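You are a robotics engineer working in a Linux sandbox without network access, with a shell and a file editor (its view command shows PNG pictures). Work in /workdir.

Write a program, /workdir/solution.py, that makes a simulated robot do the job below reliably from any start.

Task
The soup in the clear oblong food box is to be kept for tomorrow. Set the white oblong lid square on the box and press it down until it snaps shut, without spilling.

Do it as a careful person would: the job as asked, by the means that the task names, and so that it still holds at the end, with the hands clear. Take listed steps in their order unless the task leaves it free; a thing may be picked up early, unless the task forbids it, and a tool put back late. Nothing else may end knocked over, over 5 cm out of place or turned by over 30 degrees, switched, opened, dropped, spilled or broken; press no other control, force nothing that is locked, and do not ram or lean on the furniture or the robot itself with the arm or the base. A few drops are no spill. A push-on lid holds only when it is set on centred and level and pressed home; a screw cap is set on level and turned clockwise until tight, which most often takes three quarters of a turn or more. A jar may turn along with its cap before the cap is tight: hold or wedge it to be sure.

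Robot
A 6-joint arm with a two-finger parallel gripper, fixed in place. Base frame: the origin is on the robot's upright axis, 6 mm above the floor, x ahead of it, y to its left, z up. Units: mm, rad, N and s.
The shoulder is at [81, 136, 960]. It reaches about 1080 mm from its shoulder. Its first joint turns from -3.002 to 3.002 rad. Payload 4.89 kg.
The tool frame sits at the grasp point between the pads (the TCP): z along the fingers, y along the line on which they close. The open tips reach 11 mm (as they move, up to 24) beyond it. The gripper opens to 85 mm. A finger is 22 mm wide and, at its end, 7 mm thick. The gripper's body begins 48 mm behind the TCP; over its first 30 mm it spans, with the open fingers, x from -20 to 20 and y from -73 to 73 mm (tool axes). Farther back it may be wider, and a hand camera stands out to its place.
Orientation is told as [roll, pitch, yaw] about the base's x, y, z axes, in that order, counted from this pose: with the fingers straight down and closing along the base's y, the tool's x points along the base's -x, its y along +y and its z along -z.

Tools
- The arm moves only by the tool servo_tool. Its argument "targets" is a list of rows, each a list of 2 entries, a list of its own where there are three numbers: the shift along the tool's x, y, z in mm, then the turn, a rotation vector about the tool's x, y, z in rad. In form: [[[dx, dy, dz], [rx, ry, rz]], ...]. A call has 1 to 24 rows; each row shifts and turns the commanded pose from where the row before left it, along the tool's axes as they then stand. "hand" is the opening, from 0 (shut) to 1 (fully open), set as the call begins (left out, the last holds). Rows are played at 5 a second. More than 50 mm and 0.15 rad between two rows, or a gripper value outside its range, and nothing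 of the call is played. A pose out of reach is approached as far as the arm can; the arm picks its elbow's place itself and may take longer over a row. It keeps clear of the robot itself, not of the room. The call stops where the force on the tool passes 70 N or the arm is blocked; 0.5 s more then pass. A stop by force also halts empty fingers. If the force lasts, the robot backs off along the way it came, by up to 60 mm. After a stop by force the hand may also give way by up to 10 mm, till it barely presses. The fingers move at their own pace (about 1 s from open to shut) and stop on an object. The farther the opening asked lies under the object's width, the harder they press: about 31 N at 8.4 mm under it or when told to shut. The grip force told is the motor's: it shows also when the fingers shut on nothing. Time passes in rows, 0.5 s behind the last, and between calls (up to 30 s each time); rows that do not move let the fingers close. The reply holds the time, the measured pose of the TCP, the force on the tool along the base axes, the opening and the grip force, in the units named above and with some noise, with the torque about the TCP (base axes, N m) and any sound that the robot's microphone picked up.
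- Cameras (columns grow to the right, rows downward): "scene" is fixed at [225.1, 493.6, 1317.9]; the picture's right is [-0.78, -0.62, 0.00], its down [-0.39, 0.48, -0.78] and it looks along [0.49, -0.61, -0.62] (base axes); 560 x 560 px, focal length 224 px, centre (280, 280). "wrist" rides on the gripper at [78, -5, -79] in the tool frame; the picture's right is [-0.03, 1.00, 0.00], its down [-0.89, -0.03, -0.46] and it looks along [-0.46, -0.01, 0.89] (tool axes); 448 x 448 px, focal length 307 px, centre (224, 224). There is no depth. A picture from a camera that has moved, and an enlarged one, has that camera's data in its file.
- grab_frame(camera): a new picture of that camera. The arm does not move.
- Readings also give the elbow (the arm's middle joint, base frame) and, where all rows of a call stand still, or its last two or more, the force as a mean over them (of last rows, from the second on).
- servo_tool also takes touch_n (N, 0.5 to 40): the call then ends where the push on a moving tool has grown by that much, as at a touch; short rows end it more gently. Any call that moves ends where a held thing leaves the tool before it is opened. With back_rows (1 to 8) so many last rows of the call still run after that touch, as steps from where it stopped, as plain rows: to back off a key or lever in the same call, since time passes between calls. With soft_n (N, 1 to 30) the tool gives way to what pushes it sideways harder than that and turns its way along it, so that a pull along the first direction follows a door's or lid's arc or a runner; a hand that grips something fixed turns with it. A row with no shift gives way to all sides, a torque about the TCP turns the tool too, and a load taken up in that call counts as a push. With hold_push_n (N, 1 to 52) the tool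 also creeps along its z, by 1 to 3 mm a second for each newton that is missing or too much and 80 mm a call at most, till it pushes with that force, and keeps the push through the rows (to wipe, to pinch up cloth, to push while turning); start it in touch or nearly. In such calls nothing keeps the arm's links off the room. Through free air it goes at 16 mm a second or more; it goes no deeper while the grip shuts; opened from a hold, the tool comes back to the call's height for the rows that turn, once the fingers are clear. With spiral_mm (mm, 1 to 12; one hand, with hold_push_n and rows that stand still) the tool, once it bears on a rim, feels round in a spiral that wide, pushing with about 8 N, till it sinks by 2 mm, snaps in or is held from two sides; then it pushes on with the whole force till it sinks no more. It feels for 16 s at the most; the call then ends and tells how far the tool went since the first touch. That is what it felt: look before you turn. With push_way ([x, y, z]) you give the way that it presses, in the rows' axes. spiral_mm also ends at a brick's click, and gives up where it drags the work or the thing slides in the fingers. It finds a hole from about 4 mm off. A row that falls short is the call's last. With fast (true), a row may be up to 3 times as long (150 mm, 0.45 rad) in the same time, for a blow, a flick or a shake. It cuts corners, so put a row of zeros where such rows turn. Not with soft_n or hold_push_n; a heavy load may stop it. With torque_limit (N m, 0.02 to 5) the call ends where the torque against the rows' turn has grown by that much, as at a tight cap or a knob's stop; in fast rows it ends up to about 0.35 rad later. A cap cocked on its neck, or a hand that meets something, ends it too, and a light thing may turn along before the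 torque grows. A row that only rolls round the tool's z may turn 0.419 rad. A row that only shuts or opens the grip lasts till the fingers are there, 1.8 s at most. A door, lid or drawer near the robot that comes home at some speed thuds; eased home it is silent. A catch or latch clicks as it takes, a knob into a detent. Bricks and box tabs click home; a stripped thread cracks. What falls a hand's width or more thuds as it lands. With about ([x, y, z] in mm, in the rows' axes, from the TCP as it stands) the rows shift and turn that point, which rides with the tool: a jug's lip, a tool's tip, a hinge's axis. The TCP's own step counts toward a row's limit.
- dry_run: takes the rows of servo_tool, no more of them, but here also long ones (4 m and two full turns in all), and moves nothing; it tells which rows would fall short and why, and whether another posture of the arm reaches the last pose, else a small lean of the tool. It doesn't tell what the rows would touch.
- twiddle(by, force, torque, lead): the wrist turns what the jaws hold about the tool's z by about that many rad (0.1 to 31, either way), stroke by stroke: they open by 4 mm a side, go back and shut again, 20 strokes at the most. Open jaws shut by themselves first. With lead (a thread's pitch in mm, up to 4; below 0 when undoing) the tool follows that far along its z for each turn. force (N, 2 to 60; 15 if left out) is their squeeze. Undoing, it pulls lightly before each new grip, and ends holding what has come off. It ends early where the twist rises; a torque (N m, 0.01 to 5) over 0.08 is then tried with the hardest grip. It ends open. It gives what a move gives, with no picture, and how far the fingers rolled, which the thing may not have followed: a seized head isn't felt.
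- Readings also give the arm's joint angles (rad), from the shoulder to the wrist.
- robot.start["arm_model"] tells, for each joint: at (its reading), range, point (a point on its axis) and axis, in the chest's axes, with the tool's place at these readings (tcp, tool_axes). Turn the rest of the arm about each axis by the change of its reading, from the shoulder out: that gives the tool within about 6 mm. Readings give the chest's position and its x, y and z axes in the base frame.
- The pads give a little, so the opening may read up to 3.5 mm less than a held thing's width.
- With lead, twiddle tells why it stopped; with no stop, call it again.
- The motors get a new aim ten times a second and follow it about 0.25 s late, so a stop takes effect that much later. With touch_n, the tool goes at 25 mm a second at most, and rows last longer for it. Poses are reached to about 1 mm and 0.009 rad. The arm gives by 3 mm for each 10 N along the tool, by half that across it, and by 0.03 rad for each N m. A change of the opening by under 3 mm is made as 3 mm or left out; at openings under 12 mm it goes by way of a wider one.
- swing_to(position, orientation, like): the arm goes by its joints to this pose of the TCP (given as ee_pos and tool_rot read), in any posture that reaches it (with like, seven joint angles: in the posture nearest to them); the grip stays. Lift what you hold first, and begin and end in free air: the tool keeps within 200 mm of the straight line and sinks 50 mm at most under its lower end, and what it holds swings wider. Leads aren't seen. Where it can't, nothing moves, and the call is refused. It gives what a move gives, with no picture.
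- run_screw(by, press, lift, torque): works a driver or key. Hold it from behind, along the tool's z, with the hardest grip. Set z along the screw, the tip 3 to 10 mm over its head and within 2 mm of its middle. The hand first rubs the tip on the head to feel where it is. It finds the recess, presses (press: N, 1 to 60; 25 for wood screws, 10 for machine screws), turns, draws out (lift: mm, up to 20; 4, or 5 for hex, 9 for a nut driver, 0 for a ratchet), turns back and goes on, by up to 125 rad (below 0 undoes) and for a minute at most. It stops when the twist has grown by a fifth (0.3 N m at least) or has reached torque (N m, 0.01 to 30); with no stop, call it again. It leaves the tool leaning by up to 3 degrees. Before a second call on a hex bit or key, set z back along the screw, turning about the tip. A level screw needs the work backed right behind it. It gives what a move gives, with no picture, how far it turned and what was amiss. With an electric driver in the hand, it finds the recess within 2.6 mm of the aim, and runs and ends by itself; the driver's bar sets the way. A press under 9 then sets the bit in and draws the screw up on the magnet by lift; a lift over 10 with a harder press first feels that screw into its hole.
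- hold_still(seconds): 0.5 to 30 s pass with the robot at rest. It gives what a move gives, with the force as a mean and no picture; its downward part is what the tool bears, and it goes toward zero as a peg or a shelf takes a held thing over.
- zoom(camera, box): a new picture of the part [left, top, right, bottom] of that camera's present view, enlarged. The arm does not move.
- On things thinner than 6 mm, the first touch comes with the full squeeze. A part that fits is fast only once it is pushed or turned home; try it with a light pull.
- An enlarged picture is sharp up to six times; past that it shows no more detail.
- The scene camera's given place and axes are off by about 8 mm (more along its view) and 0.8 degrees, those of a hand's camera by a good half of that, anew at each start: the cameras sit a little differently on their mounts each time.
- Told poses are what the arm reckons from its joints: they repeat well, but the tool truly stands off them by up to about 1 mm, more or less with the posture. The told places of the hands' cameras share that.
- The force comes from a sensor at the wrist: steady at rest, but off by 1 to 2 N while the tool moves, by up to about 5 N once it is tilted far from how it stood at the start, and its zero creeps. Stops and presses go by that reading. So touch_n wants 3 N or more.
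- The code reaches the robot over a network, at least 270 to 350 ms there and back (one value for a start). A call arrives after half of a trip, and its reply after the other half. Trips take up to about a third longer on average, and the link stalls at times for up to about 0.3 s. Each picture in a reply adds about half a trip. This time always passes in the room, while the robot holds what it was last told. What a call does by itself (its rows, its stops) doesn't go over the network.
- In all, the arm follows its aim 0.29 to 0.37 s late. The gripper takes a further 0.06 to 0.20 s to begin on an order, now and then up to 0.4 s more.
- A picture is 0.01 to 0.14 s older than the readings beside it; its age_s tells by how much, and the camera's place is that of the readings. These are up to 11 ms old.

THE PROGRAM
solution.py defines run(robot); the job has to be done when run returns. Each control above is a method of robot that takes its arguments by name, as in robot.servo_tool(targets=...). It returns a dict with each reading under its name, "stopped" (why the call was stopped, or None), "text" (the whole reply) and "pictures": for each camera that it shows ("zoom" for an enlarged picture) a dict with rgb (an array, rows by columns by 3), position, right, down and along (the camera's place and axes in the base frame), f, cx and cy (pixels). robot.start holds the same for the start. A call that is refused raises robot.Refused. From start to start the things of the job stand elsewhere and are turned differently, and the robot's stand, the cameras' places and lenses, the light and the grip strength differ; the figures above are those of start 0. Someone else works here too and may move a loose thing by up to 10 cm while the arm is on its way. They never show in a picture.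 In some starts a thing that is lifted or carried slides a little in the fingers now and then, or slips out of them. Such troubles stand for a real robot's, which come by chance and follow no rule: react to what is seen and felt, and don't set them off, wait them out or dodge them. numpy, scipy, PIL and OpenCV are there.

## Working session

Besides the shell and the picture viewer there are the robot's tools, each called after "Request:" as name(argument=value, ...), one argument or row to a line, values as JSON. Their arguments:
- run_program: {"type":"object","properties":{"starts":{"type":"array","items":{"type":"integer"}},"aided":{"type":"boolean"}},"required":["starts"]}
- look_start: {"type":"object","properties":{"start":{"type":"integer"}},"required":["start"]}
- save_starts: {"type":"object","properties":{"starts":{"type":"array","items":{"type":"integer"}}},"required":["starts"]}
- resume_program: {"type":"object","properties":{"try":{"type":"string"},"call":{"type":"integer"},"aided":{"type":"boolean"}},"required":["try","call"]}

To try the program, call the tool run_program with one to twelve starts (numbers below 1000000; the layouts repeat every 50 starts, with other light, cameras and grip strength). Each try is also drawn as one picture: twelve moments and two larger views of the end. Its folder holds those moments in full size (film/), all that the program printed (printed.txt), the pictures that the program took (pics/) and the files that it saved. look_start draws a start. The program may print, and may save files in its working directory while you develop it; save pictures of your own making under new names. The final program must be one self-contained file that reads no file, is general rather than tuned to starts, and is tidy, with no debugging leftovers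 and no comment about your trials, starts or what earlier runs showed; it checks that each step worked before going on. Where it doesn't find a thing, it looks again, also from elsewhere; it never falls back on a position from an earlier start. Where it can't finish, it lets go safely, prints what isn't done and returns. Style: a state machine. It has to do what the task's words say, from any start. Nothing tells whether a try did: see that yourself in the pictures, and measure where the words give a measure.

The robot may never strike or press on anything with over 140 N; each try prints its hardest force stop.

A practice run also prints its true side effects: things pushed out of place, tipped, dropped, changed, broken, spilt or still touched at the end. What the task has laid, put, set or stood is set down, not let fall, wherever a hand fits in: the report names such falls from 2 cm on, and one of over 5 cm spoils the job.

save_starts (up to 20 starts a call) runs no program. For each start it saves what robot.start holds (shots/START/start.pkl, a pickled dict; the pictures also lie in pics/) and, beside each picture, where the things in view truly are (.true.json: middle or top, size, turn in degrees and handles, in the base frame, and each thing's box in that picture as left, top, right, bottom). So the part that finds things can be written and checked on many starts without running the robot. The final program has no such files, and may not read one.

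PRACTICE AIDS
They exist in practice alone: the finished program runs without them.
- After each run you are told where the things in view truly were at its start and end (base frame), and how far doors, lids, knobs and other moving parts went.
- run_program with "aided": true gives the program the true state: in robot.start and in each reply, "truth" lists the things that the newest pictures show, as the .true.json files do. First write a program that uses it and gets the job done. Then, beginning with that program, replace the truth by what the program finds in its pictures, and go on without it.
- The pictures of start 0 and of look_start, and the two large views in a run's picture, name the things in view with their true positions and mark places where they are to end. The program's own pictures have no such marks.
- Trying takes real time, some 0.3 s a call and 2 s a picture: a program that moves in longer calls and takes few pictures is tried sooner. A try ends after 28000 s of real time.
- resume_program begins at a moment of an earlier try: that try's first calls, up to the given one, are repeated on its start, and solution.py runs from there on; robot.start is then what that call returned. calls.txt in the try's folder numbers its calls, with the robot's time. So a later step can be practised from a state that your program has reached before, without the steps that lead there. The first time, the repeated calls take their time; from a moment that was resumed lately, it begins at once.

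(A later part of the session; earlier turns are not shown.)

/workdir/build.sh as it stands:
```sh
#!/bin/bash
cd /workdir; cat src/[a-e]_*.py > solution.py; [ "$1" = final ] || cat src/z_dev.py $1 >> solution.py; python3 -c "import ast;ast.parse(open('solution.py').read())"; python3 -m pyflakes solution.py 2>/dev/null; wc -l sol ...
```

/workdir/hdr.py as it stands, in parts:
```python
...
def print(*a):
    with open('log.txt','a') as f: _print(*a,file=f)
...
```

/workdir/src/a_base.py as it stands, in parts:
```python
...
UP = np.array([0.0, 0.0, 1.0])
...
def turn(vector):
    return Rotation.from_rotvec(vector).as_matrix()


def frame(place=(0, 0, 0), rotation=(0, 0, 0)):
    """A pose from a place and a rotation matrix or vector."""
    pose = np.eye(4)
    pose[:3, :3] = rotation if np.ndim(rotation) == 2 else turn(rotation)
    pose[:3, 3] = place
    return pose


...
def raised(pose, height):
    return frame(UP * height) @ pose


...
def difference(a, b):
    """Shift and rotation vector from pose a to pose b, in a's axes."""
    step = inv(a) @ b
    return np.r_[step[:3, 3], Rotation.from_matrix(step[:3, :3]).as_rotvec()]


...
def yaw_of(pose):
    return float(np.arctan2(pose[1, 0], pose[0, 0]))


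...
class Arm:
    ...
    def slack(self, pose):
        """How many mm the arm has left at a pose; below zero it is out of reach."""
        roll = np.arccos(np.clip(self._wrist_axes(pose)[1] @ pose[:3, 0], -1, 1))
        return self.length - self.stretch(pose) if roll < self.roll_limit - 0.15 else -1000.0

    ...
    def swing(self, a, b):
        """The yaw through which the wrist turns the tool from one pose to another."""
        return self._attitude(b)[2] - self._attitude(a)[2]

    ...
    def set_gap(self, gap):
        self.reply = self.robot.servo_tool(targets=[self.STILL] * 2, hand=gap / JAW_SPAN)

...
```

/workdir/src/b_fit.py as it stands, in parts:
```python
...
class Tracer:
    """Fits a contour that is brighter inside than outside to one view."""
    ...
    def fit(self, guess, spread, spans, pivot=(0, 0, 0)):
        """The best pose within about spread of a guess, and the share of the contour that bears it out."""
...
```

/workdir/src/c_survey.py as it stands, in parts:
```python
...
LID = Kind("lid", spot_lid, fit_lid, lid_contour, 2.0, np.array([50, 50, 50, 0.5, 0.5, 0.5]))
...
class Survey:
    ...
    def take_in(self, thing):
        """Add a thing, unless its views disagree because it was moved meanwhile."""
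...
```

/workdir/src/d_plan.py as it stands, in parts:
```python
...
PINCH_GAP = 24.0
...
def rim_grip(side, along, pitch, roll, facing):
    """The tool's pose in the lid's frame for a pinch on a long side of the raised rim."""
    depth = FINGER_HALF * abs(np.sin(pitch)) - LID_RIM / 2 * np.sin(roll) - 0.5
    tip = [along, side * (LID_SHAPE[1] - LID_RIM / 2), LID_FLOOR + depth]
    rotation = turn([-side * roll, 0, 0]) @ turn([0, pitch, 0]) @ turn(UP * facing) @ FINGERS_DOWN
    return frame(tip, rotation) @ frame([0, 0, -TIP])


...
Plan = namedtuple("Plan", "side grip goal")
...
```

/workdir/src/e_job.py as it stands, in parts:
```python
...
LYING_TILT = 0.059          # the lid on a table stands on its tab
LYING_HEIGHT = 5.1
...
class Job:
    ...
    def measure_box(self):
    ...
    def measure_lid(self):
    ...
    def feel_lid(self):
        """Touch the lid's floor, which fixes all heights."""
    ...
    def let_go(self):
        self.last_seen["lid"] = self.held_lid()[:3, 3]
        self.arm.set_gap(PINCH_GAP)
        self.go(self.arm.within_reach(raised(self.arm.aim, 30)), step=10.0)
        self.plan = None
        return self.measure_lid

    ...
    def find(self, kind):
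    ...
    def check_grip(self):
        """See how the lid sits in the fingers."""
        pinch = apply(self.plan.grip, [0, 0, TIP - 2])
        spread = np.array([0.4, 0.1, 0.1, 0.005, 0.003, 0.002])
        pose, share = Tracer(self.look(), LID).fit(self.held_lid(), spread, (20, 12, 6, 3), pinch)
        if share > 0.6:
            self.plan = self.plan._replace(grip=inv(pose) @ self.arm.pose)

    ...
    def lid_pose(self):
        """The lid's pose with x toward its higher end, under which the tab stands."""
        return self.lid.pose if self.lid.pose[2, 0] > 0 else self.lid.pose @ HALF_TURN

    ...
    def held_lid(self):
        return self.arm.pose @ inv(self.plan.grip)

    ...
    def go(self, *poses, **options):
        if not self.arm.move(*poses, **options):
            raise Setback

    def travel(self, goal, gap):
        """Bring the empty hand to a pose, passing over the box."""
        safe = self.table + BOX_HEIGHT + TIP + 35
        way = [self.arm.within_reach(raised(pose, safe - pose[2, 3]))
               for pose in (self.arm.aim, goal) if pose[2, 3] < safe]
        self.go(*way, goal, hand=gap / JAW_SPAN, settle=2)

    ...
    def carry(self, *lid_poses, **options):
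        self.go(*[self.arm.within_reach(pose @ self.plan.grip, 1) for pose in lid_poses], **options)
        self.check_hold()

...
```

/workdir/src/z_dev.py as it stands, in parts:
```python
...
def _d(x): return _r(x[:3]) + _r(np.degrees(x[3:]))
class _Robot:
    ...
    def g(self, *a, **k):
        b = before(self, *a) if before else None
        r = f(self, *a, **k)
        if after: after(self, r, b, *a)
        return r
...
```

```bash
cd /workdir && cat lg.sh sm.py lib.py; ls exp; python3 sm.py runs/019*; bash lg.sh runs/019_start18 | cut -c1-220
```

```text
for d in "$@"; do echo "== $d"; grep -v '^    #' $d/log.txt | sed -E 's/STOP stopped in row ([0-9]+): the force on the tool changed.* \[\]/touch r\1/; s/; the commanded pose is//; s/ slope \[0.000 0.000\]//; s/ tilt 0//; s/take_in True//; s/ M \[.*//' | tr '\n' '~' | sed 's/~  / | /g' | tr '~' '\n' | cut -c1-420; done
import sys,re,glob
AB=dict(measure_box='B',measure_lid='L',feel_lid='f',grasp='G',bring_over='c',set_on='S',put_back='PUTBACK',let_go='r',press='P',finish='DONE',recover='RECOVER',give_up='GIVEUP')
for d in sorted(sys.argv[1:],key=lambda d:int(d.split('start')[1].split('_')[0])):
    out=[]; prev=''
    for l in open(d+'/log.txt'):
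        w=l.split()
        if not w or l.startswith('    #'): continue
        if not l.startswith(' '):
            if w[0]=='end': out.append(f'({w[1]} calls)')
            elif len(w)>1 and w[1][0]=='#': out.append(AB.get(w[0],w[0].upper())+(w[1] if w[0] in('recover','give_up','put_back') else '')+(' '+' '.join(w[3:]) if w[0]=='give_up' else '')); prev=w[0]
            elif 'Error' in l: out.append(l.strip())
        elif w[0]=='take_in':
            m=re.search(r'tilt (\d+) err \[(.*?)\] (\S+)',l)
            if w[1]=='False': out.append('inconsistent')
            elif m:
                e=[float(x) for x in m[2].split()]
                if int(m[1])>4 or max(abs(e[0]),abs(e[1]))>2.5 or abs(float(m[3]))>1.2: out.append(f'<tilt {m[1]} err {m[2]} {m[3]}>')
        elif w[0]=='NOT': out.append('?'+w[2][0])
        elif 'left the tool' in l: out.append('SLIP')
        elif 'snap' in l: out.append('snap'+str(int(float(w[-1][:-1]))))
        elif w[0]=='set': out.append(re.search(r'\[\S+ \S+ (\S+?)\]',l)[1])
        elif w[0]=='plan':
            m=re.search(r"'\[(\S+) .*?', '\[(\S+) (\S+)\]'",l)
            if m and any(abs(float(x))>0 for x in m.groups()): out.append('{%g,%g,%g}'%tuple(float(x) for x in m.groups()))
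        elif w[0]=='box_unmoved' and w[1]=='False' and float(w[3])<.5: out.append('ALARM'+w[3])
        elif w[0]=='grip':
            sh=float(re.search(r'share (\S+)',l)[1]); v=[abs(float(x)) for x in ' '.join(re.findall(r'\[(.*?)\]',l)[:2]).split()]
            if sh<.7 or max(v)>2: out.append(f'(grip {sh} {max(v)})')
        elif w[0]=='TEXT': out.append('SHORT')
        elif 'STOP' in l and 'changed by as much' not in l: out.append('STOP:'+' '.join(w[2:])[:80])
    print(d.split('/')[-1],' '.join(out))
import glob,pickle,json,sys
for _f in sorted(glob.glob('/workdir/src/[a-e]_*.py')): exec(open(_f).read())
from PIL import Image
def mkview(d):
    v=View.__new__(View); v.__dict__.update(d); v.rgb=v.rgb.astype(np.float32); return v
def load(f):
    p=json.load(open(f[:-4]+'.json')); p['rgb']=np.array(Image.open(f).convert('RGB')); return View(p)
def R(x,n=1): return '['+' '.join(f'{v:.{n}f}' for v in np.ravel(x))+']'
def DD(x): return R(x[:3])+R(np.degrees(x[3:]))
grip1.py
seat1.py
019_start6 B L f G SLIP RECOVER#31 r L f G B G c SLIP RECOVER#63 r L f G B G {0,-0.06,0} c S -7.8 r L P snap12 DONE (125 calls)
019_start7 B L f G c S -6.9 r L P snap19 DONE (65 calls)
019_start8 B L f G c S -8.1 r L P snap10 DONE (61 calls)
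019_start9 B L f G c SLIP RECOVER#32 r L f G B G {42,-0.12,0} (grip 0.0 0.0) c (grip 0.5 0.0) S -5.5 r L P snap21 DONE (97 calls)
019_start11 B L f G c SLIP RECOVER#32 r L <tilt 11 err -0.0 -0.1 1.0 0.5> G PUTBACK#51 r L f G B G c SLIP RECOVER#89 r L f G B G RECOVER#118 r L f G B G SLIP RECOVER#147 r L f G B G c S -7.0 r L P snap30 DONE (215 calls)
019_start12 B L f G c S -7.3 r L P snap22 DONE (65 calls)
019_start13 B L f G c SLIP RECOVER#32 r L <tilt 20 err -0.1 -0.1 0.0 -0.1> G SLIP RECOVER#48 r L <tilt 20 err -0.1 0.4 0.1 0.2> G PUTBACK#67 r L f G B G SLIP RECOVER#103 r L f G B G c SLIP RECOVER#136 r L f G B G c ALARM0.12 PUTBACK#170 SLIP RECOVER#172 r L <tilt 40 err 0.9 0.5 1.7 -0.2> G RECOVER#188 r L inconsistent L <tilt 180 err -0.3 -0.2 3.6 0.3> G SLIP RECOVER#212 r L <tilt 180 err -0.3 0.1 3.7 0.2> G STOP:stopped in row 1: the force on the tool passed its limit at 70 N (the [] [-0.8 0 SLIP RECOVER#228 r L <tilt 180 err 0.6 0.0 3.9 -0.1> G SLIP RECOVER#244 r L <tilt 180 err -0.3 0.5 3.5 -0.1> G RECOVER#260 r L <tilt 180 err -0.3 0.4 3.4 -0.2> GIVEUP#270 the step 'grasp' keeps failing (271 calls)
019_start14 B L f G c S -7.8 r L P snap9 DONE (61 calls)
019_start15 B L f G c S -7.5 r L P snap23 DONE (66 calls)
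019_start17 B ?b ?b L f G c S -8.1 r L P snap44 DONE (72 calls)
019_start18 B L f G ALARM0.21 B G {0,0.06,0} SLIP RECOVER#40 r L f G B G {0,0.06,0} SLIP RECOVER#70 r L f G B G {0,-0.06,0} SLIP RECOVER#99 r L f G B G {0,0.06,0} SLIP RECOVER#129 r L f G B G {0,0.06,0} SLIP RECOVER#159 r L f G B G {0,0.06,0} SLIP RECOVER#189 r L f G B ?b G {0,0.06,0} c S -6.7 r L P snap20 DONE (253 calls)
019_start19 B L f G c SLIP RECOVER#32 r L f G B G c (grip 0.93 2.8) S -7.0 r L P snap47 DONE (106 calls)
== runs/019_start18
measure_box #0 t=0 |  box [944 152 794] err [0.8 -0.1 -3.2] 0.1 rms [0.21 0.38 0.35 0.32]
measure_lid #10 t=19.9 |  lid [964 -156 777] tilt 3 err [0.4 -0.2 -1.7] 0.4 slope [-0.059 -0.011] rms [0.15 0.11 0.30 0.25]
feel_lid #19 t=40.2 | #21 touch r21 [0.1 -0.4 1.3] | touch 1.45 over table 20.6 lean 0.04 | felt lid [964 -156 777] tilt 3 err [0.3 -0.2 0.2] 0.5 slope [-0.059 -0.008] box [944 152 794] err [0.5 -0.2 0.3] 0.1 dz 0.2
grasp #22 t=51.9 | box_unmoved False True 0.21
measure_box #23 t=51.9 |  box [944 152 794] err [0.4 -0.2 0.3] 0.0 rms [0.26 0.35 0.30 0.29]
grasp #32 t=71.2 | box_unmoved True True 0.86 | plan (-1, '[0.0 -43.0 12.9]', '[0.06 0.00]', 46, 37, 1.88) 0.0s | #39 STOP stopped in row 2: the held thing left the tool  [] [-0.6 -0.3 0.4]
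recover #40 t=89.8
let_go #40 t=89.8
measure_lid #42 t=93.3 |  lid [965 -157 777] tilt 3 err [-0.3 -0.1 0.0] -0.3 slope [-0.059 -0.009] rms [0.20 0.19 0.24 0.23]
feel_lid #50 t=111.8 | #52 touch r12 [0.0 -0.1 1.0] | touch -0.18 over table 17.4 lean 0.04 | felt lid [964 -157 777] tilt 3 err [0.7 -0.1 -0.4] -0.4 slope [-0.058 -0.014] box [944 152 794] err [0.5 -0.2 -0.1] 0.0 dz 0.4
grasp #53 t=121.8 | box_unmoved False True 1.0
measure_box #53 t=121.8 |  box [944 152 794] err [0.6 -0.3 -0.1] 0.0 rms [0.15 0.30 0.42 0.27]
grasp #62 t=140.7 | box_unmoved True True 0.77 | plan (-1, '[0.0 -43.0 12.9]', '[0.06 0.00]', 46, 37, 1.91) 0.0s | #69 STOP stopped in row 1: the held thing left the tool  [] [0.1 -0.3 1.4]
recover #70 t=158.8
let_go #70 t=158.8
measure_lid #72 t=162.5 |  lid [963 -157 777] tilt 3 err [0.1 0.3 -0.1] 0.4 slope [-0.059 -0.004] rms [0.12 0.24 0.30 0.26]
feel_lid #80 t=181.1 | #82 touch r11 [0.4 -0.3 1.0] | touch -0.17 over table 18.0 lean 0.03 | felt lid [963 -157 777] tilt 3 err [0.1 0.2 -0.5] 0.4 slope [-0.058 -0.011] box [944 152 794] err [0.6 -0.3 -0.3] 0.0 dz 0.3
grasp #83 t=190.8 | box_unmoved False True 1.0
measure_box #83 t=190.8 |  box [944 152 794] err [0.6 -0.1 -0.2] 0.0 rms [0.20 0.44 0.39 0.31]
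grasp #92 t=209.6 | box_unmoved True True 0.7 | plan (-1, '[0.0 -43.0 12.9]', '[-0.06 0.00]', 52, 27, -1.21) 0.0s | #98 STOP stopped in row 2: the held thing left the tool  [] [-0.3 -0.6 -0.3]
recover #99 t=222.3
let_go #99 t=222.3
measure_lid #101 t=225.8 |  lid [981 -154 777] tilt 3 err [0.8 -0.3 -0.4] 0.2 slope [-0.058 -0.006] rms [0.22 0.18 0.20 0.20]
feel_lid #109 t=244.1 | #111 touch r10 [0.0 -0.5 0.4] | touch 0.28 over table 18.2 lean 0.1 | felt lid [982 -154 777] tilt 3 err [-0.2 -0.3 -0.4] 0.2 slope [-0.058 -0.006] box [944 152 794] err [0.6 -0.1 -0.2] 0.1 dz 0.2
grasp #112 t=253.7 | box_unmoved False True 1.0
measure_box #112 t=253.7 |  box [944 152 794] err [0.4 -0.2 0.1] 0.1 rms [0.23 0.43 0.37 0.26]
grasp #121 t=272.5 | box_unmoved True True 0.76 | plan (-1, '[0.0 -43.0 12.9]', '[0.06 0.00]', 33, 37, 1.79) 0.0s | #128 STOP stopped in row 2: the held thing left the tool  [] [-1.1 -0.1 3.7]
recover #129 t=290.8
let_go #129 t=290.8
measure_lid #131 t=294.7 |  lid [973 -150 777] tilt 3 err [0.5 0.1 -0.0] 0.4 slope [-0.058 -0.010] rms [0.36 0.28 0.28 0.33]
feel_lid #139 t=313.2 | #141 touch r12 [0.6 -0.5 1.0] | touch -0.24 over table 17.9 lean 0.07 | felt lid [973 -150 777] tilt 3 err [0.4 0.1 -0.3] 0.4 slope [-0.057 -0.017] box [944 152 794] err [0.4 -0.2 0.0] 0.0 dz 0.4
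grasp #142 t=323.3 | box_unmoved False True 1.0
measure_box #142 t=323.3 |  box [944 152 794] err [0.4 -0.2 -0.1] 0.0 rms [0.25 0.45 0.31 0.33]
grasp #151 t=342.2 | box_unmoved True True 0.76 | plan (-1, '[0.0 -43.0 12.9]', '[0.06 0.00]', 48, 37, 1.67) 0.0s | #159 STOP stopped in row 3: the held thing left the tool  [] [-0.2 -0.4 -0.5]
recover #159 t=360.3
let_go #159 t=360.3
measure_lid #161 t=363.8 |  lid [976 -148 777] tilt 3 err [0.7 0.4 -0.4] -0.1 slope [-0.061 -0.004] rms [0.34 0.29 0.58 0.23]
feel_lid #169 t=382.1 | #171 touch r10 [0.4 -0.4 1.2] | touch 0.18 over table 17.9 lean 0.08 | felt lid [976 -148 777] tilt 3 err [0.7 0.4 -0.5] -0.1 slope [-0.061 -0.005] box [944 152 794] err [0.4 -0.2 -0.2] 0.0 dz 0.4
grasp #172 t=391.7 | box_unmoved False True 1.0
measure_box #172 t=391.7 |  box [944 152 794] err [0.5 -0.3 -0.0] 0.1 rms [0.18 0.35 0.43 0.31]
grasp #181 t=410.7 | box_unmoved True True 0.71 | plan (-1, '[0.0 -43.0 12.9]', '[0.06 0.00]', 43, 37, 1.64) 0.0s | #189 STOP stopped in row 3: the held thing left the tool  [] [0.4 0.0 -0.7]
recover #189 t=428.6
let_go #189 t=428.6
measure_lid #191 t=432.0 |  lid [975 -146 777] tilt 3 err [0.5 0.2 -0.1] -0.3 slope [-0.060 -0.008] rms [0.27 0.12 0.23 0.11]
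feel_lid #199 t=450.1 | #201 touch r10 [0.6 -0.6 0.7] | touch -0.13 over table 18.0 lean 0.08 | felt lid [975 -146 777] tilt 3 err [0.4 0.2 -0.4] -0.3 slope [-0.060 -0.012] box [944 152 794] err [0.5 -0.3 -0.2] 0.1 dz 0.
grasp #202 t=459.7 | box_unmoved False True 1.0
measure_box #202 t=459.7 | NOT recognised box |  box [944 152 794] err [0.5 -0.3 -0.1] 0.0 rms [0.34 0.38 0.39 0.31]
grasp #211 t=478.4 | box_unmoved True False 1.0 | plan (-1, '[0.0 -43.0 12.9]', '[0.06 0.00]', 47, 37, 1.63) 0.0s | grip change [-1.3 0.6 0.9][1.3 0.2 0.2] share 1.0 gap 12.1 84.0 [976 -145 791] tilt 4 err [0.2 0.6 1.0] 
bring_over #220 t=498.2 | grip change [0.7 -0.1 0.2][0.2 -0.2 0.0] share 1.0 gap 12.1 83.8 [944 151 853] err [0.2 0.0 0.1] 0.3 slope [0.002 0.000] | box_unmoved True False 1.0
set_on #222 t=502.6 | #231 touch r4 [1.5 -0.6 0.1] | set at [-2.8 3.3 -6.7][0.1 -0.1 0.2]
let_go #231 t=519.7
measure_lid #233 t=522.9 |  lid [941 155 824] err [0.5 -0.4 0.1] 0.1 slope [0.005 -0.000] rms [0.24 0.26 0.20 0.19]
press #241 t=539.1 | #243 touch r9 [1.2 -1.1 0.3] | touch -0.11 over table 65.1 lean 0.0 | #250 STOP None ['heard: snap'] [-4.3 -1.3 20.4]
finish #252 t=564.3
end 253 568.6
```

```bash
cd /workdir && grep -A14 -E '^grasp #(32|62|92|121|151|181|211) ' runs/019_start18/log.txt | grep -E '^    #|^grasp|STOP' | cut -c1-170 | head -90; echo; grep -A14 -E '^grasp #11[01] ' runs/019_start11/log.txt | cut -c1-170
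```

```text
grasp #32 t=71.2
    #34 24 {'hand': 0.28} [929.1 -74.9 896.9] [-0.038 -0.077 -1.049] F [-0.4 0.6 0.2] gap 23.6 0.0
    #35 10 {'hand': 0.28} [922.6 -141.0 835.0] [0.007 -0.115 -1.831] F [-0.2 -0.6 0.4] gap 23.6 0.0
    #37 7 {'touch_n': 3.0} [922.7 -141.8 810.6] [0.005 -0.115 -1.831] F [-0.4 -0.5 0.0] gap 23.6 0.0
    #38 5 {} [923.5 -142.2 805.3] [0.007 -0.115 -1.831] F [-0.5 -0.7 1.2] gap 23.6 0.0
    #39 2 {'hand': 0.0} [923.6 -143.0 808.9] [0.005 -0.119 -1.829] F [-0.6 -0.3 0.4] gap 0.0 66.9
  #39 STOP stopped in row 2: the held thing left the tool; the commanded pose is  [] [-0.6 -0.3 0.4]
    #40 3 {} [923.1 -142.5 822.4] [0.006 -0.120 -1.829] F [-0.6 -0.3 -0.6] gap 0.0 66.6
    #41 2 {'hand': 0.28} [923.1 -142.5 822.4] [0.006 -0.120 -1.829] F [-0.8 -0.1 -0.5] gap 23.9 0.1
    #42 4 {} [923.6 -142.7 852.1] [0.004 -0.120 -1.829] F [-0.6 -0.7 -0.8] gap 23.9 0.0
grasp #62 t=140.7
    #64 24 {'hand': 0.28} [929.7 -74.2 896.3] [-0.037 -0.084 -1.070] F [0.2 0.1 -0.3] gap 24.5 0.1
    #65 10 {'hand': 0.28} [923.3 -140.2 834.4] [0.012 -0.119 -1.855] F [-0.2 -0.5 0.2] gap 24.5 0.1
    #67 8 {'touch_n': 3.0} [923.8 -141.4 810.7] [0.012 -0.119 -1.855] F [-0.5 -0.5 0.3] gap 24.5 0.1
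    #68 6 {} [923.5 -142.0 805.1] [0.014 -0.119 -1.857] F [-1.0 -0.4 1.5] gap 24.5 0.0
    #69 2 {'hand': 0.0} [923.0 -141.9 808.5] [0.014 -0.117 -1.857] F [0.1 -0.3 1.4] gap 0.0 59.2
  #69 STOP stopped in row 1: the held thing left the tool; the commanded pose is  [] [0.1 -0.3 1.4]
    #70 3 {} [923.0 -141.6 823.0] [0.014 -0.119 -1.857] F [-0.4 -0.4 -0.5] gap 0.0 59.1
    #71 2 {'hand': 0.28} [923.1 -141.6 822.9] [0.014 -0.119 -1.857] F [-0.5 -0.3 -0.3] gap 23.9 0.1
    #72 4 {} [923.2 -142.4 852.9] [0.014 -0.119 -1.857] F [-0.4 -0.1 -0.9] gap 23.9 0.1
grasp #92 t=209.6
    #94 12 {'hand': 0.28} [922.3 -141.6 834.0] [-0.014 0.000 1.269] F [-0.4 -0.3 0.2] gap 23.6 0.1
    #96 7 {'touch_n': 3.0} [922.7 -143.2 809.8] [-0.014 0.000 1.269] F [-0.2 -0.5 0.1] gap 23.6 0.0
    #97 5 {} [922.7 -143.1 805.5] [-0.014 0.000 1.269] F [-0.1 -0.7 1.7] gap 23.6 0.3
    #98 2 {'hand': 0.0} [922.4 -143.0 804.3] [-0.014 0.000 1.269] F [-0.3 -0.6 -0.3] gap 0.0 67.5
  #98 STOP stopped in row 2: the held thing left the tool; the commanded pose is  [] [-0.3 -0.6 -0.3]
    #99 3 {} [922.3 -143.2 819.1] [-0.014 0.000 1.269] F [0.0 -0.6 -0.7] gap 0.0 67.4
    #100 2 {'hand': 0.28} [922.3 -143.2 819.1] [-0.014 0.000 1.269] F [-0.1 -0.5 -0.8] gap 23.9 0.3
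    #101 4 {} [922.2 -142.9 848.7] [-0.014 0.000 1.269] F [-0.2 -0.6 -0.7] gap 23.9 0.1
    #102 15 {'hand': 1.0} [955.7 -155.2 980.3] [0.000 -0.143 -0.171] F [0.0 -0.3 -1.0] gap 85.2 0.0
grasp #121 t=272.5
    #123 24 {'hand': 0.28} [941.0 -85.3 893.5] [-0.031 -0.087 -1.085] F [-0.2 0.0 -0.2] gap 23.6 0.0
    #124 9 {'hand': 0.28} [938.9 -142.5 833.6] [0.009 -0.117 -1.745] F [-0.4 -0.6 0.2] gap 23.6 0.1
    #126 7 {'touch_n': 3.0} [938.7 -143.4 810.1] [0.009 -0.117 -1.745] F [-0.6 -0.3 0.5] gap 23.6 0.1
    #127 5 {} [939.5 -143.8 805.4] [0.011 -0.115 -1.746] F [-1.5 -0.6 3.6] gap 23.6 0.1
    #128 2 {'hand': 0.0} [939.8 -144.0 808.3] [0.011 -0.115 -1.746] F [-1.1 -0.1 3.7] gap 0.0 66.1
  #128 STOP stopped in row 2: the held thing left the tool; the commanded pose is  [] [-1.1 -0.1 3.7]
    #129 3 {} [939.6 -143.9 822.2] [0.011 -0.115 -1.746] F [-0.3 -0.4 -0.3] gap 0.0 66.6
    #130 2 {'hand': 0.28} [939.6 -143.9 822.2] [0.011 -0.115 -1.746] F [-0.4 -0.5 -0.1] gap 23.9 0.1
    #131 4 {} [939.6 -144.1 852.1] [0.011 -0.115 -1.746] F [-0.1 -0.5 -0.4] gap 23.9 0.0
grasp #151 t=342.2
    #153 24 {'hand': 0.28} [933.3 -95.7 892.4] [-0.019 -0.100 -1.089] F [-0.4 -0.4 0.2] gap 23.9 0.1
    #154 8 {'hand': 0.28} [930.0 -143.1 833.9] [0.016 -0.119 -1.614] F [-0.6 -0.7 0.0] gap 23.9 0.1
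    #156 7 {'touch_n': 3.0} [930.5 -144.4 809.5] [0.016 -0.119 -1.614] F [-0.2 -0.5 0.2] gap 23.9 0.0
    #157 5 {} [930.2 -145.7 805.1] [0.017 -0.119 -1.614] F [-0.9 -1.4 2.9] gap 23.9 0.1
    #158 2 {'hand': 0.0} [930.4 -145.5 807.9] [0.021 -0.119 -1.614] F [-0.4 -0.8 7.1] gap 0.0 73.7
    #159 3 {} [930.2 -145.1 819.0] [0.017 -0.119 -1.614] F [-0.2 -0.4 -0.5] gap 0.0 63.1
  #159 STOP stopped in row 3: the held thing left the tool; the commanded pose is  [] [-0.2 -0.4 -0.5]
    #160 2 {'hand': 0.28} [930.2 -145.1 818.9] [0.017 -0.119 -1.614] F [-0.3 -0.2 -0.4] gap 23.9 0.0
    #161 4 {} [930.1 -145.1 848.6] [0.017 -0.119 -1.614] F [-0.3 -0.3 -0.1] gap 23.9 0.1
grasp #181 t=410.7
    #183 24 {'hand': 0.28} [937.0 -94.8 891.5] [-0.029 -0.103 -1.065] F [0.2 0.0 0.0] gap 23.9 0.1
    #184 8 {'hand': 0.28} [934.0 -141.9 834.0] [0.011 -0.124 -1.588] F [0.3 -0.8 0.6] gap 23.9 0.1
    #186 7 {'touch_n': 3.0} [934.3 -144.0 810.3] [0.011 -0.124 -1.588] F [-0.1 -0.1 0.1] gap 23.9 0.0
    #187 5 {} [934.1 -144.1 805.5] [0.011 -0.124 -1.588] F [-0.5 -0.7 2.8] gap 23.9 0.1
    #188 2 {'hand': 0.0} [934.6 -143.9 808.1] [0.012 -0.120 -1.587] F [1.6 -1.1 7.5] gap 0.0 73.5
    #189 3 {} [933.6 -143.9 818.4] [0.007 -0.120 -1.586] F [0.4 0.0 -0.7] gap 0.0 65.0
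  #189 STOP stopped in row 3: the held thing left the tool; the commanded pose is  [] [0.4 0.0 -0.7]
    #190 2 {'hand': 0.28} [933.4 -143.8 818.9] [0.007 -0.120 -1.586] F [0.1 -0.1 -0.8] gap 23.9 0.5
    #191 4 {} [933.4 -143.5 848.8] [0.007 -0.120 -1.586] F [0.0 -0.7 -0.4] gap 23.9 0.0
grasp #211 t=478.4
    #212 24 {'hand': 0.28} [935.0 -93.9 891.8] [-0.026 -0.099 -1.054] F [0.5 -0.2 -0.4] gap 23.6 0.1
    #213 8 {'hand': 0.28} [931.6 -140.9 833.8] [0.013 -0.119 -1.582] F [0.2 -0.4 -0.3] gap 23.6 0.1
    #215 7 {'touch_n': 3.0} [932.2 -142.4 809.6] [0.013 -0.119 -1.582] F [0.4 -0.6 0.2] gap 23.6 0.1
    #216 5 {} [931.8 -143.4 805.4] [0.014 -0.119 -1.581] F [0.2 -0.7 2.2] gap 23.6 0.1
    #217 2 {'hand': 0.0} [931.7 -143.2 805.6] [0.016 -0.117 -1.581] F [-0.4 -0.6 3.3] gap 12.1 84.2
    #218 3 {} [932.4 -142.2 818.9] [0.014 -0.119 -1.581] F [0.4 -0.6 -1.2] gap 12.1 84.0
    #220 5 {} [932.0 -143.7 887.1] [-0.006 -0.121 -1.578] F [-0.1 -0.8 -1.3] gap 12.1 83.6
    #221 17 {} [945.6 108.4 881.6] [-0.025 -0.061 0.056] F [0.7 -1.3 -0.6] gap 12.1 83.8

grasp #111 t=254.4
  box_unmoved True True 0.9
  plan (1, '[0.0 43.0 12.2]', '[0.00 0.00]', 72, 102, 0.61) 0.0s
    #113 11 {'hand': 0.28} [917.0 -44.3 834.3] [0.000 0.056 2.281] F [0.1 0.0 -0.1] gap 23.6 0.0
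    #115 7 {'touch_n': 3.0} [917.4 -45.5 810.1] [0.000 0.056 2.281] F [0.2 0.2 -0.1] gap 23.6 0.0
    #116 5 {} [918.2 -45.3 805.0] [0.007 0.061 2.281] F [0.4 0.2 2.1] gap 23.6 0.1
    #117 2 {'hand': 0.0} [918.1 -45.4 805.1] [0.008 0.063 2.279] F [0.6 -0.4 2.5] gap 12.0 29.8
    #118 3 {} [917.9 -45.4 819.5] [0.007 0.061 2.281] F [0.1 -0.1 -0.6] gap 12.0 0.5
recover #118 t=267.8
let_go #118 t=267.8
    #119 2 {'hand': 0.28} [917.9 -45.4 819.5] [0.007 0.061 2.281] F [0.2 -0.2 -0.7] gap 24.0 0.1
    #120 4 {} [917.8 -45.3 849.6] [0.007 0.061 2.281] F [0.4 0.0 -0.5] gap 24.0 0.0
measure_lid #120 t=271.4
    #121 21 {'hand': 1.0} [905.9 -77.1 979.7] [0.000 -0.003 -0.088] F [0.1 0.0 -0.7] gap 85.2 0.0
    #123 16 {'hand': 1.0} [910.9 -30.9 902.6] [0.000 -0.002 1.812] F [0.5 0.1 -0.1] gap 85.2 0.1
```

```bash
cd /workdir && for d in runs/01[5-9]*; do echo -n "$d: "; grep -E "2 \{'hand': 0.0\}" -B1 $d/log.txt | grep -E "^    #" | python3 -c "
import sys,re
L=[l for l in sys.stdin]
o=[]
for a,b in zip(L,L[1:]):
    if \" 2 {'hand': 0.0}\" in b:
        f=lambda l:[[float(x) for x in g.split()] for g in re.findall(r'\[(.*?)\]',l)]
        A,B=f(a),f(b)
        o.append(f\"(F{A[2][2]} dz{B[0][2]-A[0][2]:.1f} {' '.join(b.split()[-2:])})\")
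print(' '.join(o))"; done
```

```text
runs/015_start10: 
runs/015_start2: (F0.6 dz0.1 12.5 55.9) (F0.1 dz0.2 12.2 55.7) (F-0.1 dz0.4 12.2 55.6) (F-0.1 dz0.1 12.2 55.2) (F-0.4 dz0.1 12.5 55.8) (F-0.2 dz0.0 12.2 55.7) (F-0.2 dz0.2 12.2 55.2) (F-0.1 dz0.1 12.2 55.5)
runs/016_start0: (F0.2 dz0.7 0.0 24.6) (F0.3 dz0.1 12.0 31.1)
runs/016_start1: (F0.0 dz0.1 12.0 50.1) (F1.1 dz0.2 12.0 49.5) (F0.0 dz0.0 12.0 49.8) (F0.6 dz0.0 12.0 49.8)
runs/016_start10: (F0.0 dz0.4 12.0 61.0)
runs/016_start3: (F-0.5 dz0.4 12.0 97.7)
runs/016_start4: (F0.7 dz0.1 12.0 43.7)
runs/016_start5: (F0.2 dz0.2 12.0 88.9)
runs/017_start0: (F1.3 dz0.4 12.0 30.7) (F-0.6 dz0.1 12.0 30.8) (F-0.1 dz0.8 0.0 21.2) (F1.5 dz0.4 12.0 30.8) (F-0.1 dz0.1 12.0 30.8) (F1.6 dz0.4 12.0 30.7) (F0.2 dz0.3 12.5 30.5) (F-0.1 dz1.0 12.5 30.7) (F-0.2 dz1.2 12.5 30.6) (F0.4 dz0.4 12.0 31.2) (F0.1 dz0.4 12.0 30.8)
runs/017_start10: (F0.3 dz0.3 12.0 60.7) (F0.6 dz0.0 12.0 60.4) (F0.2 dz0.5 0.0 48.8) (F1.7 dz0.2 12.0 60.4) (F0.5 dz0.4 12.0 61.3) (F1.9 dz0.2 12.0 60.9) (F0.5 dz0.3 12.3 60.3) (F0.3 dz0.5 12.0 60.8) (F0.5 dz0.4 12.3 60.7) (F0.9 dz0.5 12.0 60.8) (F1.0 dz0.4 12.0 61.2)
runs/017_start16: (F0.2 dz0.0 12.1 28.7) (F1.0 dz0.6 0.0 19.4) (F0.6 dz0.1 0.0 23.0) (F0.5 dz0.0 12.1 28.8) (F0.0 dz0.0 12.1 28.4) (F1.0 dz0.3 12.1 29.1) (F1.4 dz-0.1 12.1 28.7) (F0.9 dz0.1 12.1 28.4) (F0.7 dz0.2 12.4 28.5) (F1.1 dz0.0 12.1 29.3) (F0.1 dz0.1 12.1 28.9)
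runs/017_start2: (F-0.3 dz0.0 12.2 55.5) (F0.4 dz0.1 12.2 55.7) (F0.1 dz0.3 0.0 44.9) (F-0.2 dz0.6 12.2 56.1) (F0.0 dz0.0 12.2 55.8) (F0.2 dz0.5 12.2 55.9) (F0.0 dz0.1 12.2 55.4) (F0.2 dz0.0 12.2 55.5) (F0.4 dz0.1 12.5 55.8) (F0.1 dz0.1 12.2 55.8) (F0.1 dz0.0 12.2 55.9)
runs/018_start10: (F-0.1 dz-0.1 12.0 60.3)
runs/018_start16: (F3.0 dz0.4 12.1 29.1)
runs/018_start4: (F0.6 dz0.2 12.0 43.7)
runs/019_start11: (F1.0 dz0.1 12.0 30.0) (F0.4 dz0.1 12.0 29.7) (F0.8 dz0.3 12.0 29.3) (F2.1 dz0.1 12.0 29.8) (F2.2 dz0.0 12.0 30.3) (F0.4 dz0.3 12.0 29.4)
runs/019_start12: (F1.7 dz0.3 12.0 86.3)
runs/019_start13: (F1.6 dz0.5 11.9 67.0) (F2.9 dz0.6 11.9 66.9) (F2.4 dz0.5 11.9 66.3) (F2.7 dz0.4 11.9 67.0) (F1.6 dz0.4 11.9 66.2) (F0.4 dz0.1 11.9 66.9) (F2.0 dz0.0 0.0 48.8) (F0.2 dz1.1 0.0 56.3) (F-0.2 dz0.8 0.0 54.5) (F-0.9 dz0.8 0.0 56.4) (F-0.5 dz0.3 2.3 60.0)
runs/019_start14: (F0.4 dz0.3 12.0 44.7)
runs/019_start15: (F0.5 dz0.6 12.0 47.5)
runs/019_start17: (F0.0 dz0.2 12.0 35.7)
runs/019_start18: (F1.2 dz3.6 0.0 66.9) (F1.5 dz3.4 0.0 59.2) (F1.7 dz-1.2 0.0 67.5) (F3.6 dz2.9 0.0 66.1) (F2.9 dz2.8 0.0 73.7) (F2.8 dz2.6 0.0 73.5) (F2.2 dz0.2 12.1 84.2)
runs/019_start19: (F2.4 dz0.4 12.0 88.6) (F3.0 dz0.1 12.0 89.0)
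runs/019_start6: (F2.7 dz0.5 12.2 80.5) (F1.8 dz0.3 12.2 80.0) (F2.2 dz0.2 12.2 80.8)
runs/019_start7: (F1.6 dz0.1 12.0 70.7)
runs/019_start8: (F0.4 dz0.2 11.9 43.8)
runs/019_start9: (F1.7 dz0.4 12.0 81.5) (F3.1 dz0.4 12.0 81.9)
```

```bash
cd /workdir && cat exp/grip1.py; ls runs; ls runs/019_start18; head -60 runs/019_start18/calls.txt | cut -c1-150 | sed -n 30,45p
```

```text
def _DEV(job):
    arm=job.arm
    job.measure_box(); job.measure_lid(); job.feel_lid()
    D={'things':[(t.kind.name,t.pose,[dict(s[0].__dict__,rgb=s[0].rgb.astype(np.uint8)) for s in t.sightings],t.floor_points) for t in job.survey.things],'hand':[],'table':job.table}
    for along,pitch,roll,dz in [(0,0,0,0),(0,0,0,1.2),(0,0,0,2),(0,0,0,-0.8),(0,0.2,0,0),(0,-0.2,0,-0.8),(0,0,0.12,0),(0,0,0.12,-0.8),(0,0,0.2,-0.8),(42,0,0,-0.4),(-42,0,0,-0.4)]:
        lid=job.lid_pose()
        opts=[(s,frame([0,0,dz])@rim_grip(s,along,pitch,roll,f)) for s in (1,-1) for f in (0,np.pi)]
        side,grip=max(opts,key=lambda o:arm.slack(lid@o[1])-3*abs(arm.swing(arm.aim,lid@o[1])))
        job.plan=Plan(side,grip,lid); pick=lid@grip
        log('TRY',along,pitch,roll,dz)
        def shot():
            v=job.look(); D['hand'].append((dict(v.__dict__,rgb=v.rgb.astype(np.uint8)),grip,(along,pitch,roll,dz),dict(_T['lid'])))
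        try:
            job.travel(frame(lid[:3,2]*30)@pick,PINCH_GAP); job.go(frame(lid[:3,2]*6)@pick,step=6); job.go(pick,step=2,settle=2)
            arm.set_gap(0); log('  gap',arm.gap,arm.reply['gripper_force'],_d(difference(lid,job.held_lid())))
            job.carry(raised(lid,15),step=8); shot()
            job.carry(raised(lid,45),frame([-60,0,45])@lid,raised(lid,45),raised(lid,15),step=20); shot(); log('  held')
            job.carry(raised(lid,3),step=4)
        except Setback: log('  LOST')
        job.let_go()
        t=job.find(LID); job.survey.take_in(t); job.lid=t
        p=job.lid_pose(); y=yaw_of(p); y+=np.pi*(np.cos(y-yaw_of(lid))<0); eye=t.sightings[0][0].camera[:3,3]
        g=frame([*p[:2,3],job.table+LYING_HEIGHT],turn(UP*y)@turn([0,-LYING_TILT,0]))
        t.pose=Tracer(t.sightings[0][0],LID).fit(g,np.array([5,5,0,0,0,.1]),(6,3,2))[0]; job.survey.things=job.survey.things[:2]
    pickle.dump(D,open('d.pkl','wb'))
003_start19
004_start19
005_start19
006_start10
006_start16
006_start19
007_start19
008_start16
008_start19
009_start10
009_start19
010_start10
010_start16
011_start10
011_start16
014_start13
014_start17
014_start2
014_start20
014_start27
014_start50
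014_start53
014_start6
015_start10
015_start2
016_start0
016_start1
016_start10
016_start3
016_start4
016_start5
017_start0
017_start10
017_start16
017_start2
018_start10
018_start16
018_start4
019_start11
019_start12
019_start13
019_start14
019_start15
019_start17
019_start18
019_start19
019_start6
019_start7
019_start8
019_start9
calls.txt
film
film.png
log.txt
pics
printed.txt
solution.py
30 66.7 s grab_frame
31 71.2 s servo_tool
32 71.5 s grab_frame
33 72.2 s zoom
34 78.2 s servo_tool
35 81.2 s servo_tool
36 81.5 s grab_frame
37 83.9 s servo_tool
38 85.8 s servo_tool
39 88.2 s servo_tool
40 89.8 s servo_tool
41 91.5 s servo_tool
42 93.3 s servo_tool
43 97.6 s servo_tool
44 97.9 s grab_frame
45 102.3 s servo_tool
```

```bash
cd /workdir && cat > exp/grip2.py <<'EOF'
def _DEV(job):
    arm=job.arm
    job.measure_box(); job.measure_lid(); job.feel_lid()
    for pitch,dz,gap in [(0.06,0,0),(0.06,0,9),(0.06,0.6,0),(0.06,0.6,9),(0.06,-0.6,9),(0,0,0),(0,0,9),(0,0.6,9),(0,1.2,9),(0,-0.6,9),(0.2,0,9),(0.06,0,10.5),(0.06,0,7)]:
        lid=job.lid_pose()
        opts=[(s,frame([0,0,dz])@rim_grip(s,0,pitch,0,f)) for s in (1,-1) for f in (0,np.pi)]
        side,grip=max(opts,key=lambda o:arm.slack(lid@o[1])-3*abs(arm.swing(arm.aim,lid@o[1])))
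        job.plan=Plan(side,grip,lid); pick=lid@grip
        msg=f'TRY {pitch} {dz} {gap}:'
        try:
            job.travel(frame(lid[:3,2]*30)@pick,PINCH_GAP); job.go(frame(lid[:3,2]*6)@pick,step=6); job.go(pick,step=2,settle=2)
            msg+=f' F {arm.reply["contact_force"][2]} z {difference(lid,job.held_lid())[2]:.1f}'
            arm.set_gap(gap); msg+=f' -> gap {arm.gap} {arm.reply["gripper_force"]} F {arm.reply["contact_force"][2]} z {difference(lid,job.held_lid())[2]:.1f}'
            job.carry(raised(lid,15),step=8); b=job.held_lid(); job.check_grip(); msg+=f' lifted {arm.gap} {arm.reply["gripper_force"]} {_d(difference(b,job.held_lid()))}'
            job.carry(raised(lid,3),step=4)
        except Setback: msg+=' LOST'
        print(msg)
        job.let_go()
        t=job.find(LID); job.survey.take_in(t); job.lid=t
        p=job.lid_pose(); y=yaw_of(p); y+=np.pi*(np.cos(y-yaw_of(lid))<0)
        g=frame([*p[:2,3],job.table+LYING_HEIGHT],turn(UP*y)@turn([0,-LYING_TILT,0]))
        t.pose=Tracer(t.sightings[0][0],LID).fit(g,np.array([5,5,0,0,0,.1]),(6,3,2))[0]; job.survey.things=job.survey.things[:2]
EOF
./build.sh exp/grip2.py
```

```text
1028 solution.py
```

Request:
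run_program(
  starts=[18,3,0],
  aided=true,
)

```text
start 18: the program ran to its end; ended at 331 s after 159 calls; force stops 0; side effects: none; picture: runs/020_start18/film.png
truly, at the start (base frame, mm): food box middle [944.0, 152.0, 794.0], turned 3.0 degrees
truly, at the end (base frame, mm): food box middle [944.0, 152.0, 794.0], turned 3.0 degrees; lid middle [951.0, -156.0, 777.0], turned -104.0 degrees; chocolate pretzel rod middle [1174.0, 66.0, 823.0], turned -117.0 degrees; foil-wrapped chocolate middle [1193.0, 24.0, 781.0], turned -19.0 degrees; chocolate pretzel rod middle [1191.0, 81.0, 825.0], turned -91.0 degrees; chocolate bean bowl middle [1151.0, 102.0, 802.0], turned -90.0 degrees; chocolate pretzel rod middle [1134.0, 144.0, 823.0], turned -103.0 degrees; swirl marshmallow middle [1246.0, 25.0, 805.0], turned -89.0 degrees; foil-wrapped chocolate middle [1219.0, 44.0, 781.0], turned 39.0 degrees; tongs middle [1054.0, -481.0, 779.0], turned -26.0 degrees; chocolate pretzel rod middle [1196.0, 108.0, 825.0], turned -99.0 degrees; chocolate pretzel middle [1252.0, 17.0, 793.0], turned 53.0 degrees; candy corn middle [1115.0, 150.0, 783.0], turned 0.0 degrees; white coated pretzel middle [1273.0, -6.0, 788.0], turned 5.0 degrees; candy corn middle [1118.0, 163.0, 782.0], turned -3.0 degrees; sandwich cookie middle [1257.0, 67.0, 794.0], turned -146.0 degrees
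TRY 0.06 0 0: F 3.3 z 1.2 -> gap 12.1 83.7 F 3.3 z 1.2 lifted 12.1 83.5 [-0.7 0.6 0.6][0.8 0.0 -0.2]
TRY 0.06 0 9: F 2.5 z 1.1 -> gap 12.1 26.5 F 2.6 z 1.4 lifted 12.1 26.5 [-0.9 0.5 0.3][0.5 0.1 -0.1]
TRY 0.06 0.6 0: F 1.2 z 0.3 -> gap 12.1 83.4 F 0.6 z 0.5 lifted 12.1 83.8 [-1.2 0.6 0.9][1.3 -0.1 0.2]
TRY 0.06 0.6 9: F 1.1 z 0.4 -> gap 12.1 20.6 F -0.1 z 0.3 lifted 12.1 20.6 [-0.2 1.6 3.1][3.8 -0.4 0.4]
TRY 0.06 -0.6 9: F 2.2 z 1.4 -> gap 12.1 15.5 F 3.4 z 1.8 LOST
TRY 0 0 0: F 2.6 z 0.9 -> gap 12.1 84.2 F 3.1 z 1.3 LOST
TRY 0 0 9: F 0.5 z 0.8 -> gap 12.1 22.7 F 2.9 z 0.7 LOST
TRY 0 0.6 9: F 1.0 z 0.4 -> gap 12.1 24.9 F -0.1 z 0.4 lifted 12.1 25.0 [-0.2 0.6 1.3][1.7 -0.1 0.2]
TRY 0 1.2 9: F 0.1 z -0.1 -> gap 12.1 21.5 F 0.2 z 0.3 lifted 12.1 21.5 [-0.1 0.0 0.4][0.4 0.1 0.0]
TRY 0 -0.6 9: F 2.9 z 1.5 -> gap 12.1 18.2 F 2.6 z 1.7 lifted 12.1 18.5 [0.3 0.6 0.7][1.0 -0.1 0.0]
TRY 0.2 0 9: F 1.9 z 0.7 -> gap 12.1 18.6 F 2.5 z 1.1 lifted 12.1 19.0 [-0.4 0.2 0.4][0.6 -0.3 -0.2]
TRY 0.06 0 10.5: F 3.2 z 0.8 -> gap 12.1 27.0 F 2.8 z 1.2 lifted 12.1 26.9 [-0.4 0.2 -0.0][0.1 -0.2 -0.1]
TRY 0.06 0 7: F 2.8 z 0.8 -> gap 12.1 37.5 F 2.9 z 0.6 lifted 12.1 37.0 [0.1 1.0 2.0][2.5 -0.3 0.1]

start 3: the program ran to its end; ended at 328 s after 161 calls; force stops 1, the hardest at 70 N; side effects: none; picture: runs/020_start3/film.png
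truly, at the start (base frame, mm): food box middle [970.0, 306.0, 780.0], turned 93.0 degrees
truly, at the end (base frame, mm): food box middle [970.0, 306.0, 780.0], turned 93.0 degrees; lid middle [990.0, -112.0, 764.0], turned -59.0 degrees; pumpkin sugar cookie middle [1325.0, -83.0, 759.0], turned -83.0 degrees; tongs middle [1213.0, -439.0, 765.0], turned -70.0 degrees; chocolate bean bowl middle [1169.0, 216.0, 789.0], turned -86.0 degrees
TRY 0.06 0 0: F 1.4 z 0.6 -> gap 12.0 97.9 F 5.9 z 0.6 lifted 12.0 97.3 [-1.0 -0.1 0.3][0.4 0.1 0.3]
TRY 0.06 0 9: F 0.6 z 0.3 -> gap 12.0 27.8 F 0.8 z 0.6 lifted 12.0 28.4 [-0.1 -0.2 0.0][0.1 0.2 0.3]
TRY 0.06 0.6 0: F -0.2 z -0.1 -> gap 12.0 98.2 F 0.1 z -0.1 lifted 12.0 97.7 [-0.6 -0.1 0.3][0.4 0.0 0.3]
TRY 0.06 0.6 9: F 0.4 z -0.3 -> gap 12.0 37.8 F 0.3 z 0.2 lifted 12.0 38.0 [-0.1 -0.1 0.4][0.4 -0.1 0.2]
TRY 0.06 -0.6 9: F 1.4 z 0.6 -> gap 12.0 23.3 F 2.9 z 1.3 lifted 12.0 23.8 [0.0 -0.5 -0.3][-0.3 0.2 0.3]
TRY 0 0 0: F -0.8 z 0.1 -> gap 12.0 97.4 F -0.6 z 0.4 lifted 12.0 98.1 [-0.7 0.0 0.3][0.5 0.1 0.2]
TRY 0 0 9: F 0.1 z 0.2 -> gap 12.0 22.1 F 1.1 z 0.7 lifted 12.0 22.0 [-0.6 -0.4 -0.1][-0.1 0.0 0.3]
TRY 0 0.6 9: F -0.4 z -0.1 -> gap 12.0 27.5 F 0.2 z 0.1 lifted 12.0 27.0 [-0.2 -0.2 0.6][0.7 -0.3 0.3]
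TRY 0 1.2 9: F 0.2 z 0.1 -> gap 12.0 18.8 F 0.4 z 0.2 lifted 12.0 19.4 [-0.5 0.0 0.3][0.4 0.0 0.1]
TRY 0 -0.6 9: F -0.2 z 0.6 -> gap 12.0 21.4 F 1.2 z 0.9 lifted 12.0 21.0 [-0.2 -0.4 -0.1][-0.1 0.2 0.3]
TRY 0.2 0 9: F 0.7 z 0.3 -> gap 12.0 15.2 F 2.5 z 0.6 lifted 12.0 14.6 [0.3 -0.2 0.1][0.2 0.1 0.4]
TRY 0.06 0 10.5: F 0.8 z 0.5 -> gap 12.0 12.8 F 0.9 z 0.3 LOST
TRY 0.06 0 7: F 1.8 z 0.2 -> gap 6.3 0.2 F -0.5 z 0.6 LOST

start 0: the program ran to its end; ended at 350 s after 163 calls; force stops 0; side effects: none; picture: runs/020_start0/film.png
truly, at the start (base frame, mm): food box middle [908.0, 376.0, 784.0], turned -163.0 degrees
truly, at the end (base frame, mm): food box middle [908.0, 376.0, 784.0], turned -163.0 degrees; lid middle [904.0, -112.0, 767.0], turned -88.0 degrees; chocolate pretzel rod middle [1175.0, 207.0, 813.0], turned -112.0 degrees; tongs middle [1251.0, -357.0, 769.0], turned -42.0 degrees
TRY 0.06 0 0: F 0.4 z 0.4 -> gap 12.0 30.7 F 2.8 z 0.7 lifted 12.0 30.5 [-0.8 -0.1 0.0][0.0 0.1 0.1]
TRY 0.06 0 9: F 1.3 z 0.3 -> gap 12.0 18.4 F 2.4 z 0.3 lifted 12.0 19.0 [-0.6 -0.1 0.1][0.1 0.1 0.1]
TRY 0.06 0.6 0: F 0.3 z -0.3 -> gap 12.0 30.7 F 0.5 z 0.0 lifted 12.0 30.7 [-0.2 0.0 0.3][0.2 -0.3 -0.0]
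TRY 0.06 0.6 9: F 0.2 z -0.2 -> gap 12.0 17.7 F -0.2 z -0.0 lifted 12.0 17.3 [-0.0 -0.1 0.2][0.1 -0.2 0.1]
TRY 0.06 -0.6 9: F 2.1 z 0.5 -> gap 12.0 17.5 F 1.9 z 0.6 lifted 12.0 17.7 [0.1 0.3 0.5][0.7 0.2 0.1]
TRY 0 0 0: F 0.3 z 0.3 -> gap 12.0 30.9 F 0.6 z 0.8 lifted 12.0 30.6 [-1.7 -0.1 -0.2][-0.2 0.1 0.2]
TRY 0 0 9: F -0.8 z 0.1 -> gap 12.0 17.3 F 2.1 z 0.6 lifted 12.0 17.6 [-0.7 -0.1 0.0][0.0 0.0 0.2]
TRY 0 0.6 9: F 0.1 z 0.3 -> gap 12.0 19.4 F -0.3 z 0.4 lifted 12.0 18.5 [-0.6 -0.2 0.0][-0.0 -0.3 0.2]
TRY 0 1.2 9: F 0.2 z 0.2 -> gap 12.0 18.2 F -0.2 z -0.3 lifted 12.0 17.3 [-0.7 -0.2 0.3][0.3 -0.3 0.2]
TRY 0 -0.6 9: F 2.2 z 0.4 -> gap 12.0 17.6 F 3.0 z 0.9 lifted 12.0 17.5 [-1.3 -0.0 -0.1][-0.1 0.3 0.2]
TRY 0.2 0 9: F 0.2 z 0.7 -> gap 12.0 18.0 F 0.1 z 0.7 lifted 12.0 18.2 [0.2 0.0 -0.2][-0.1 0.2 -0.0]
TRY 0.06 0 10.5: F -0.6 z 0.2 -> gap 12.0 17.6 F -0.8 z 0.3 lifted 12.0 17.7 [-0.6 0.0 0.2][0.2 0.1 0.1]
TRY 0.06 0 7: F 0.5 z -0.0 -> gap 7.2 0.3 F 1.5 z 1.0 LOST
```

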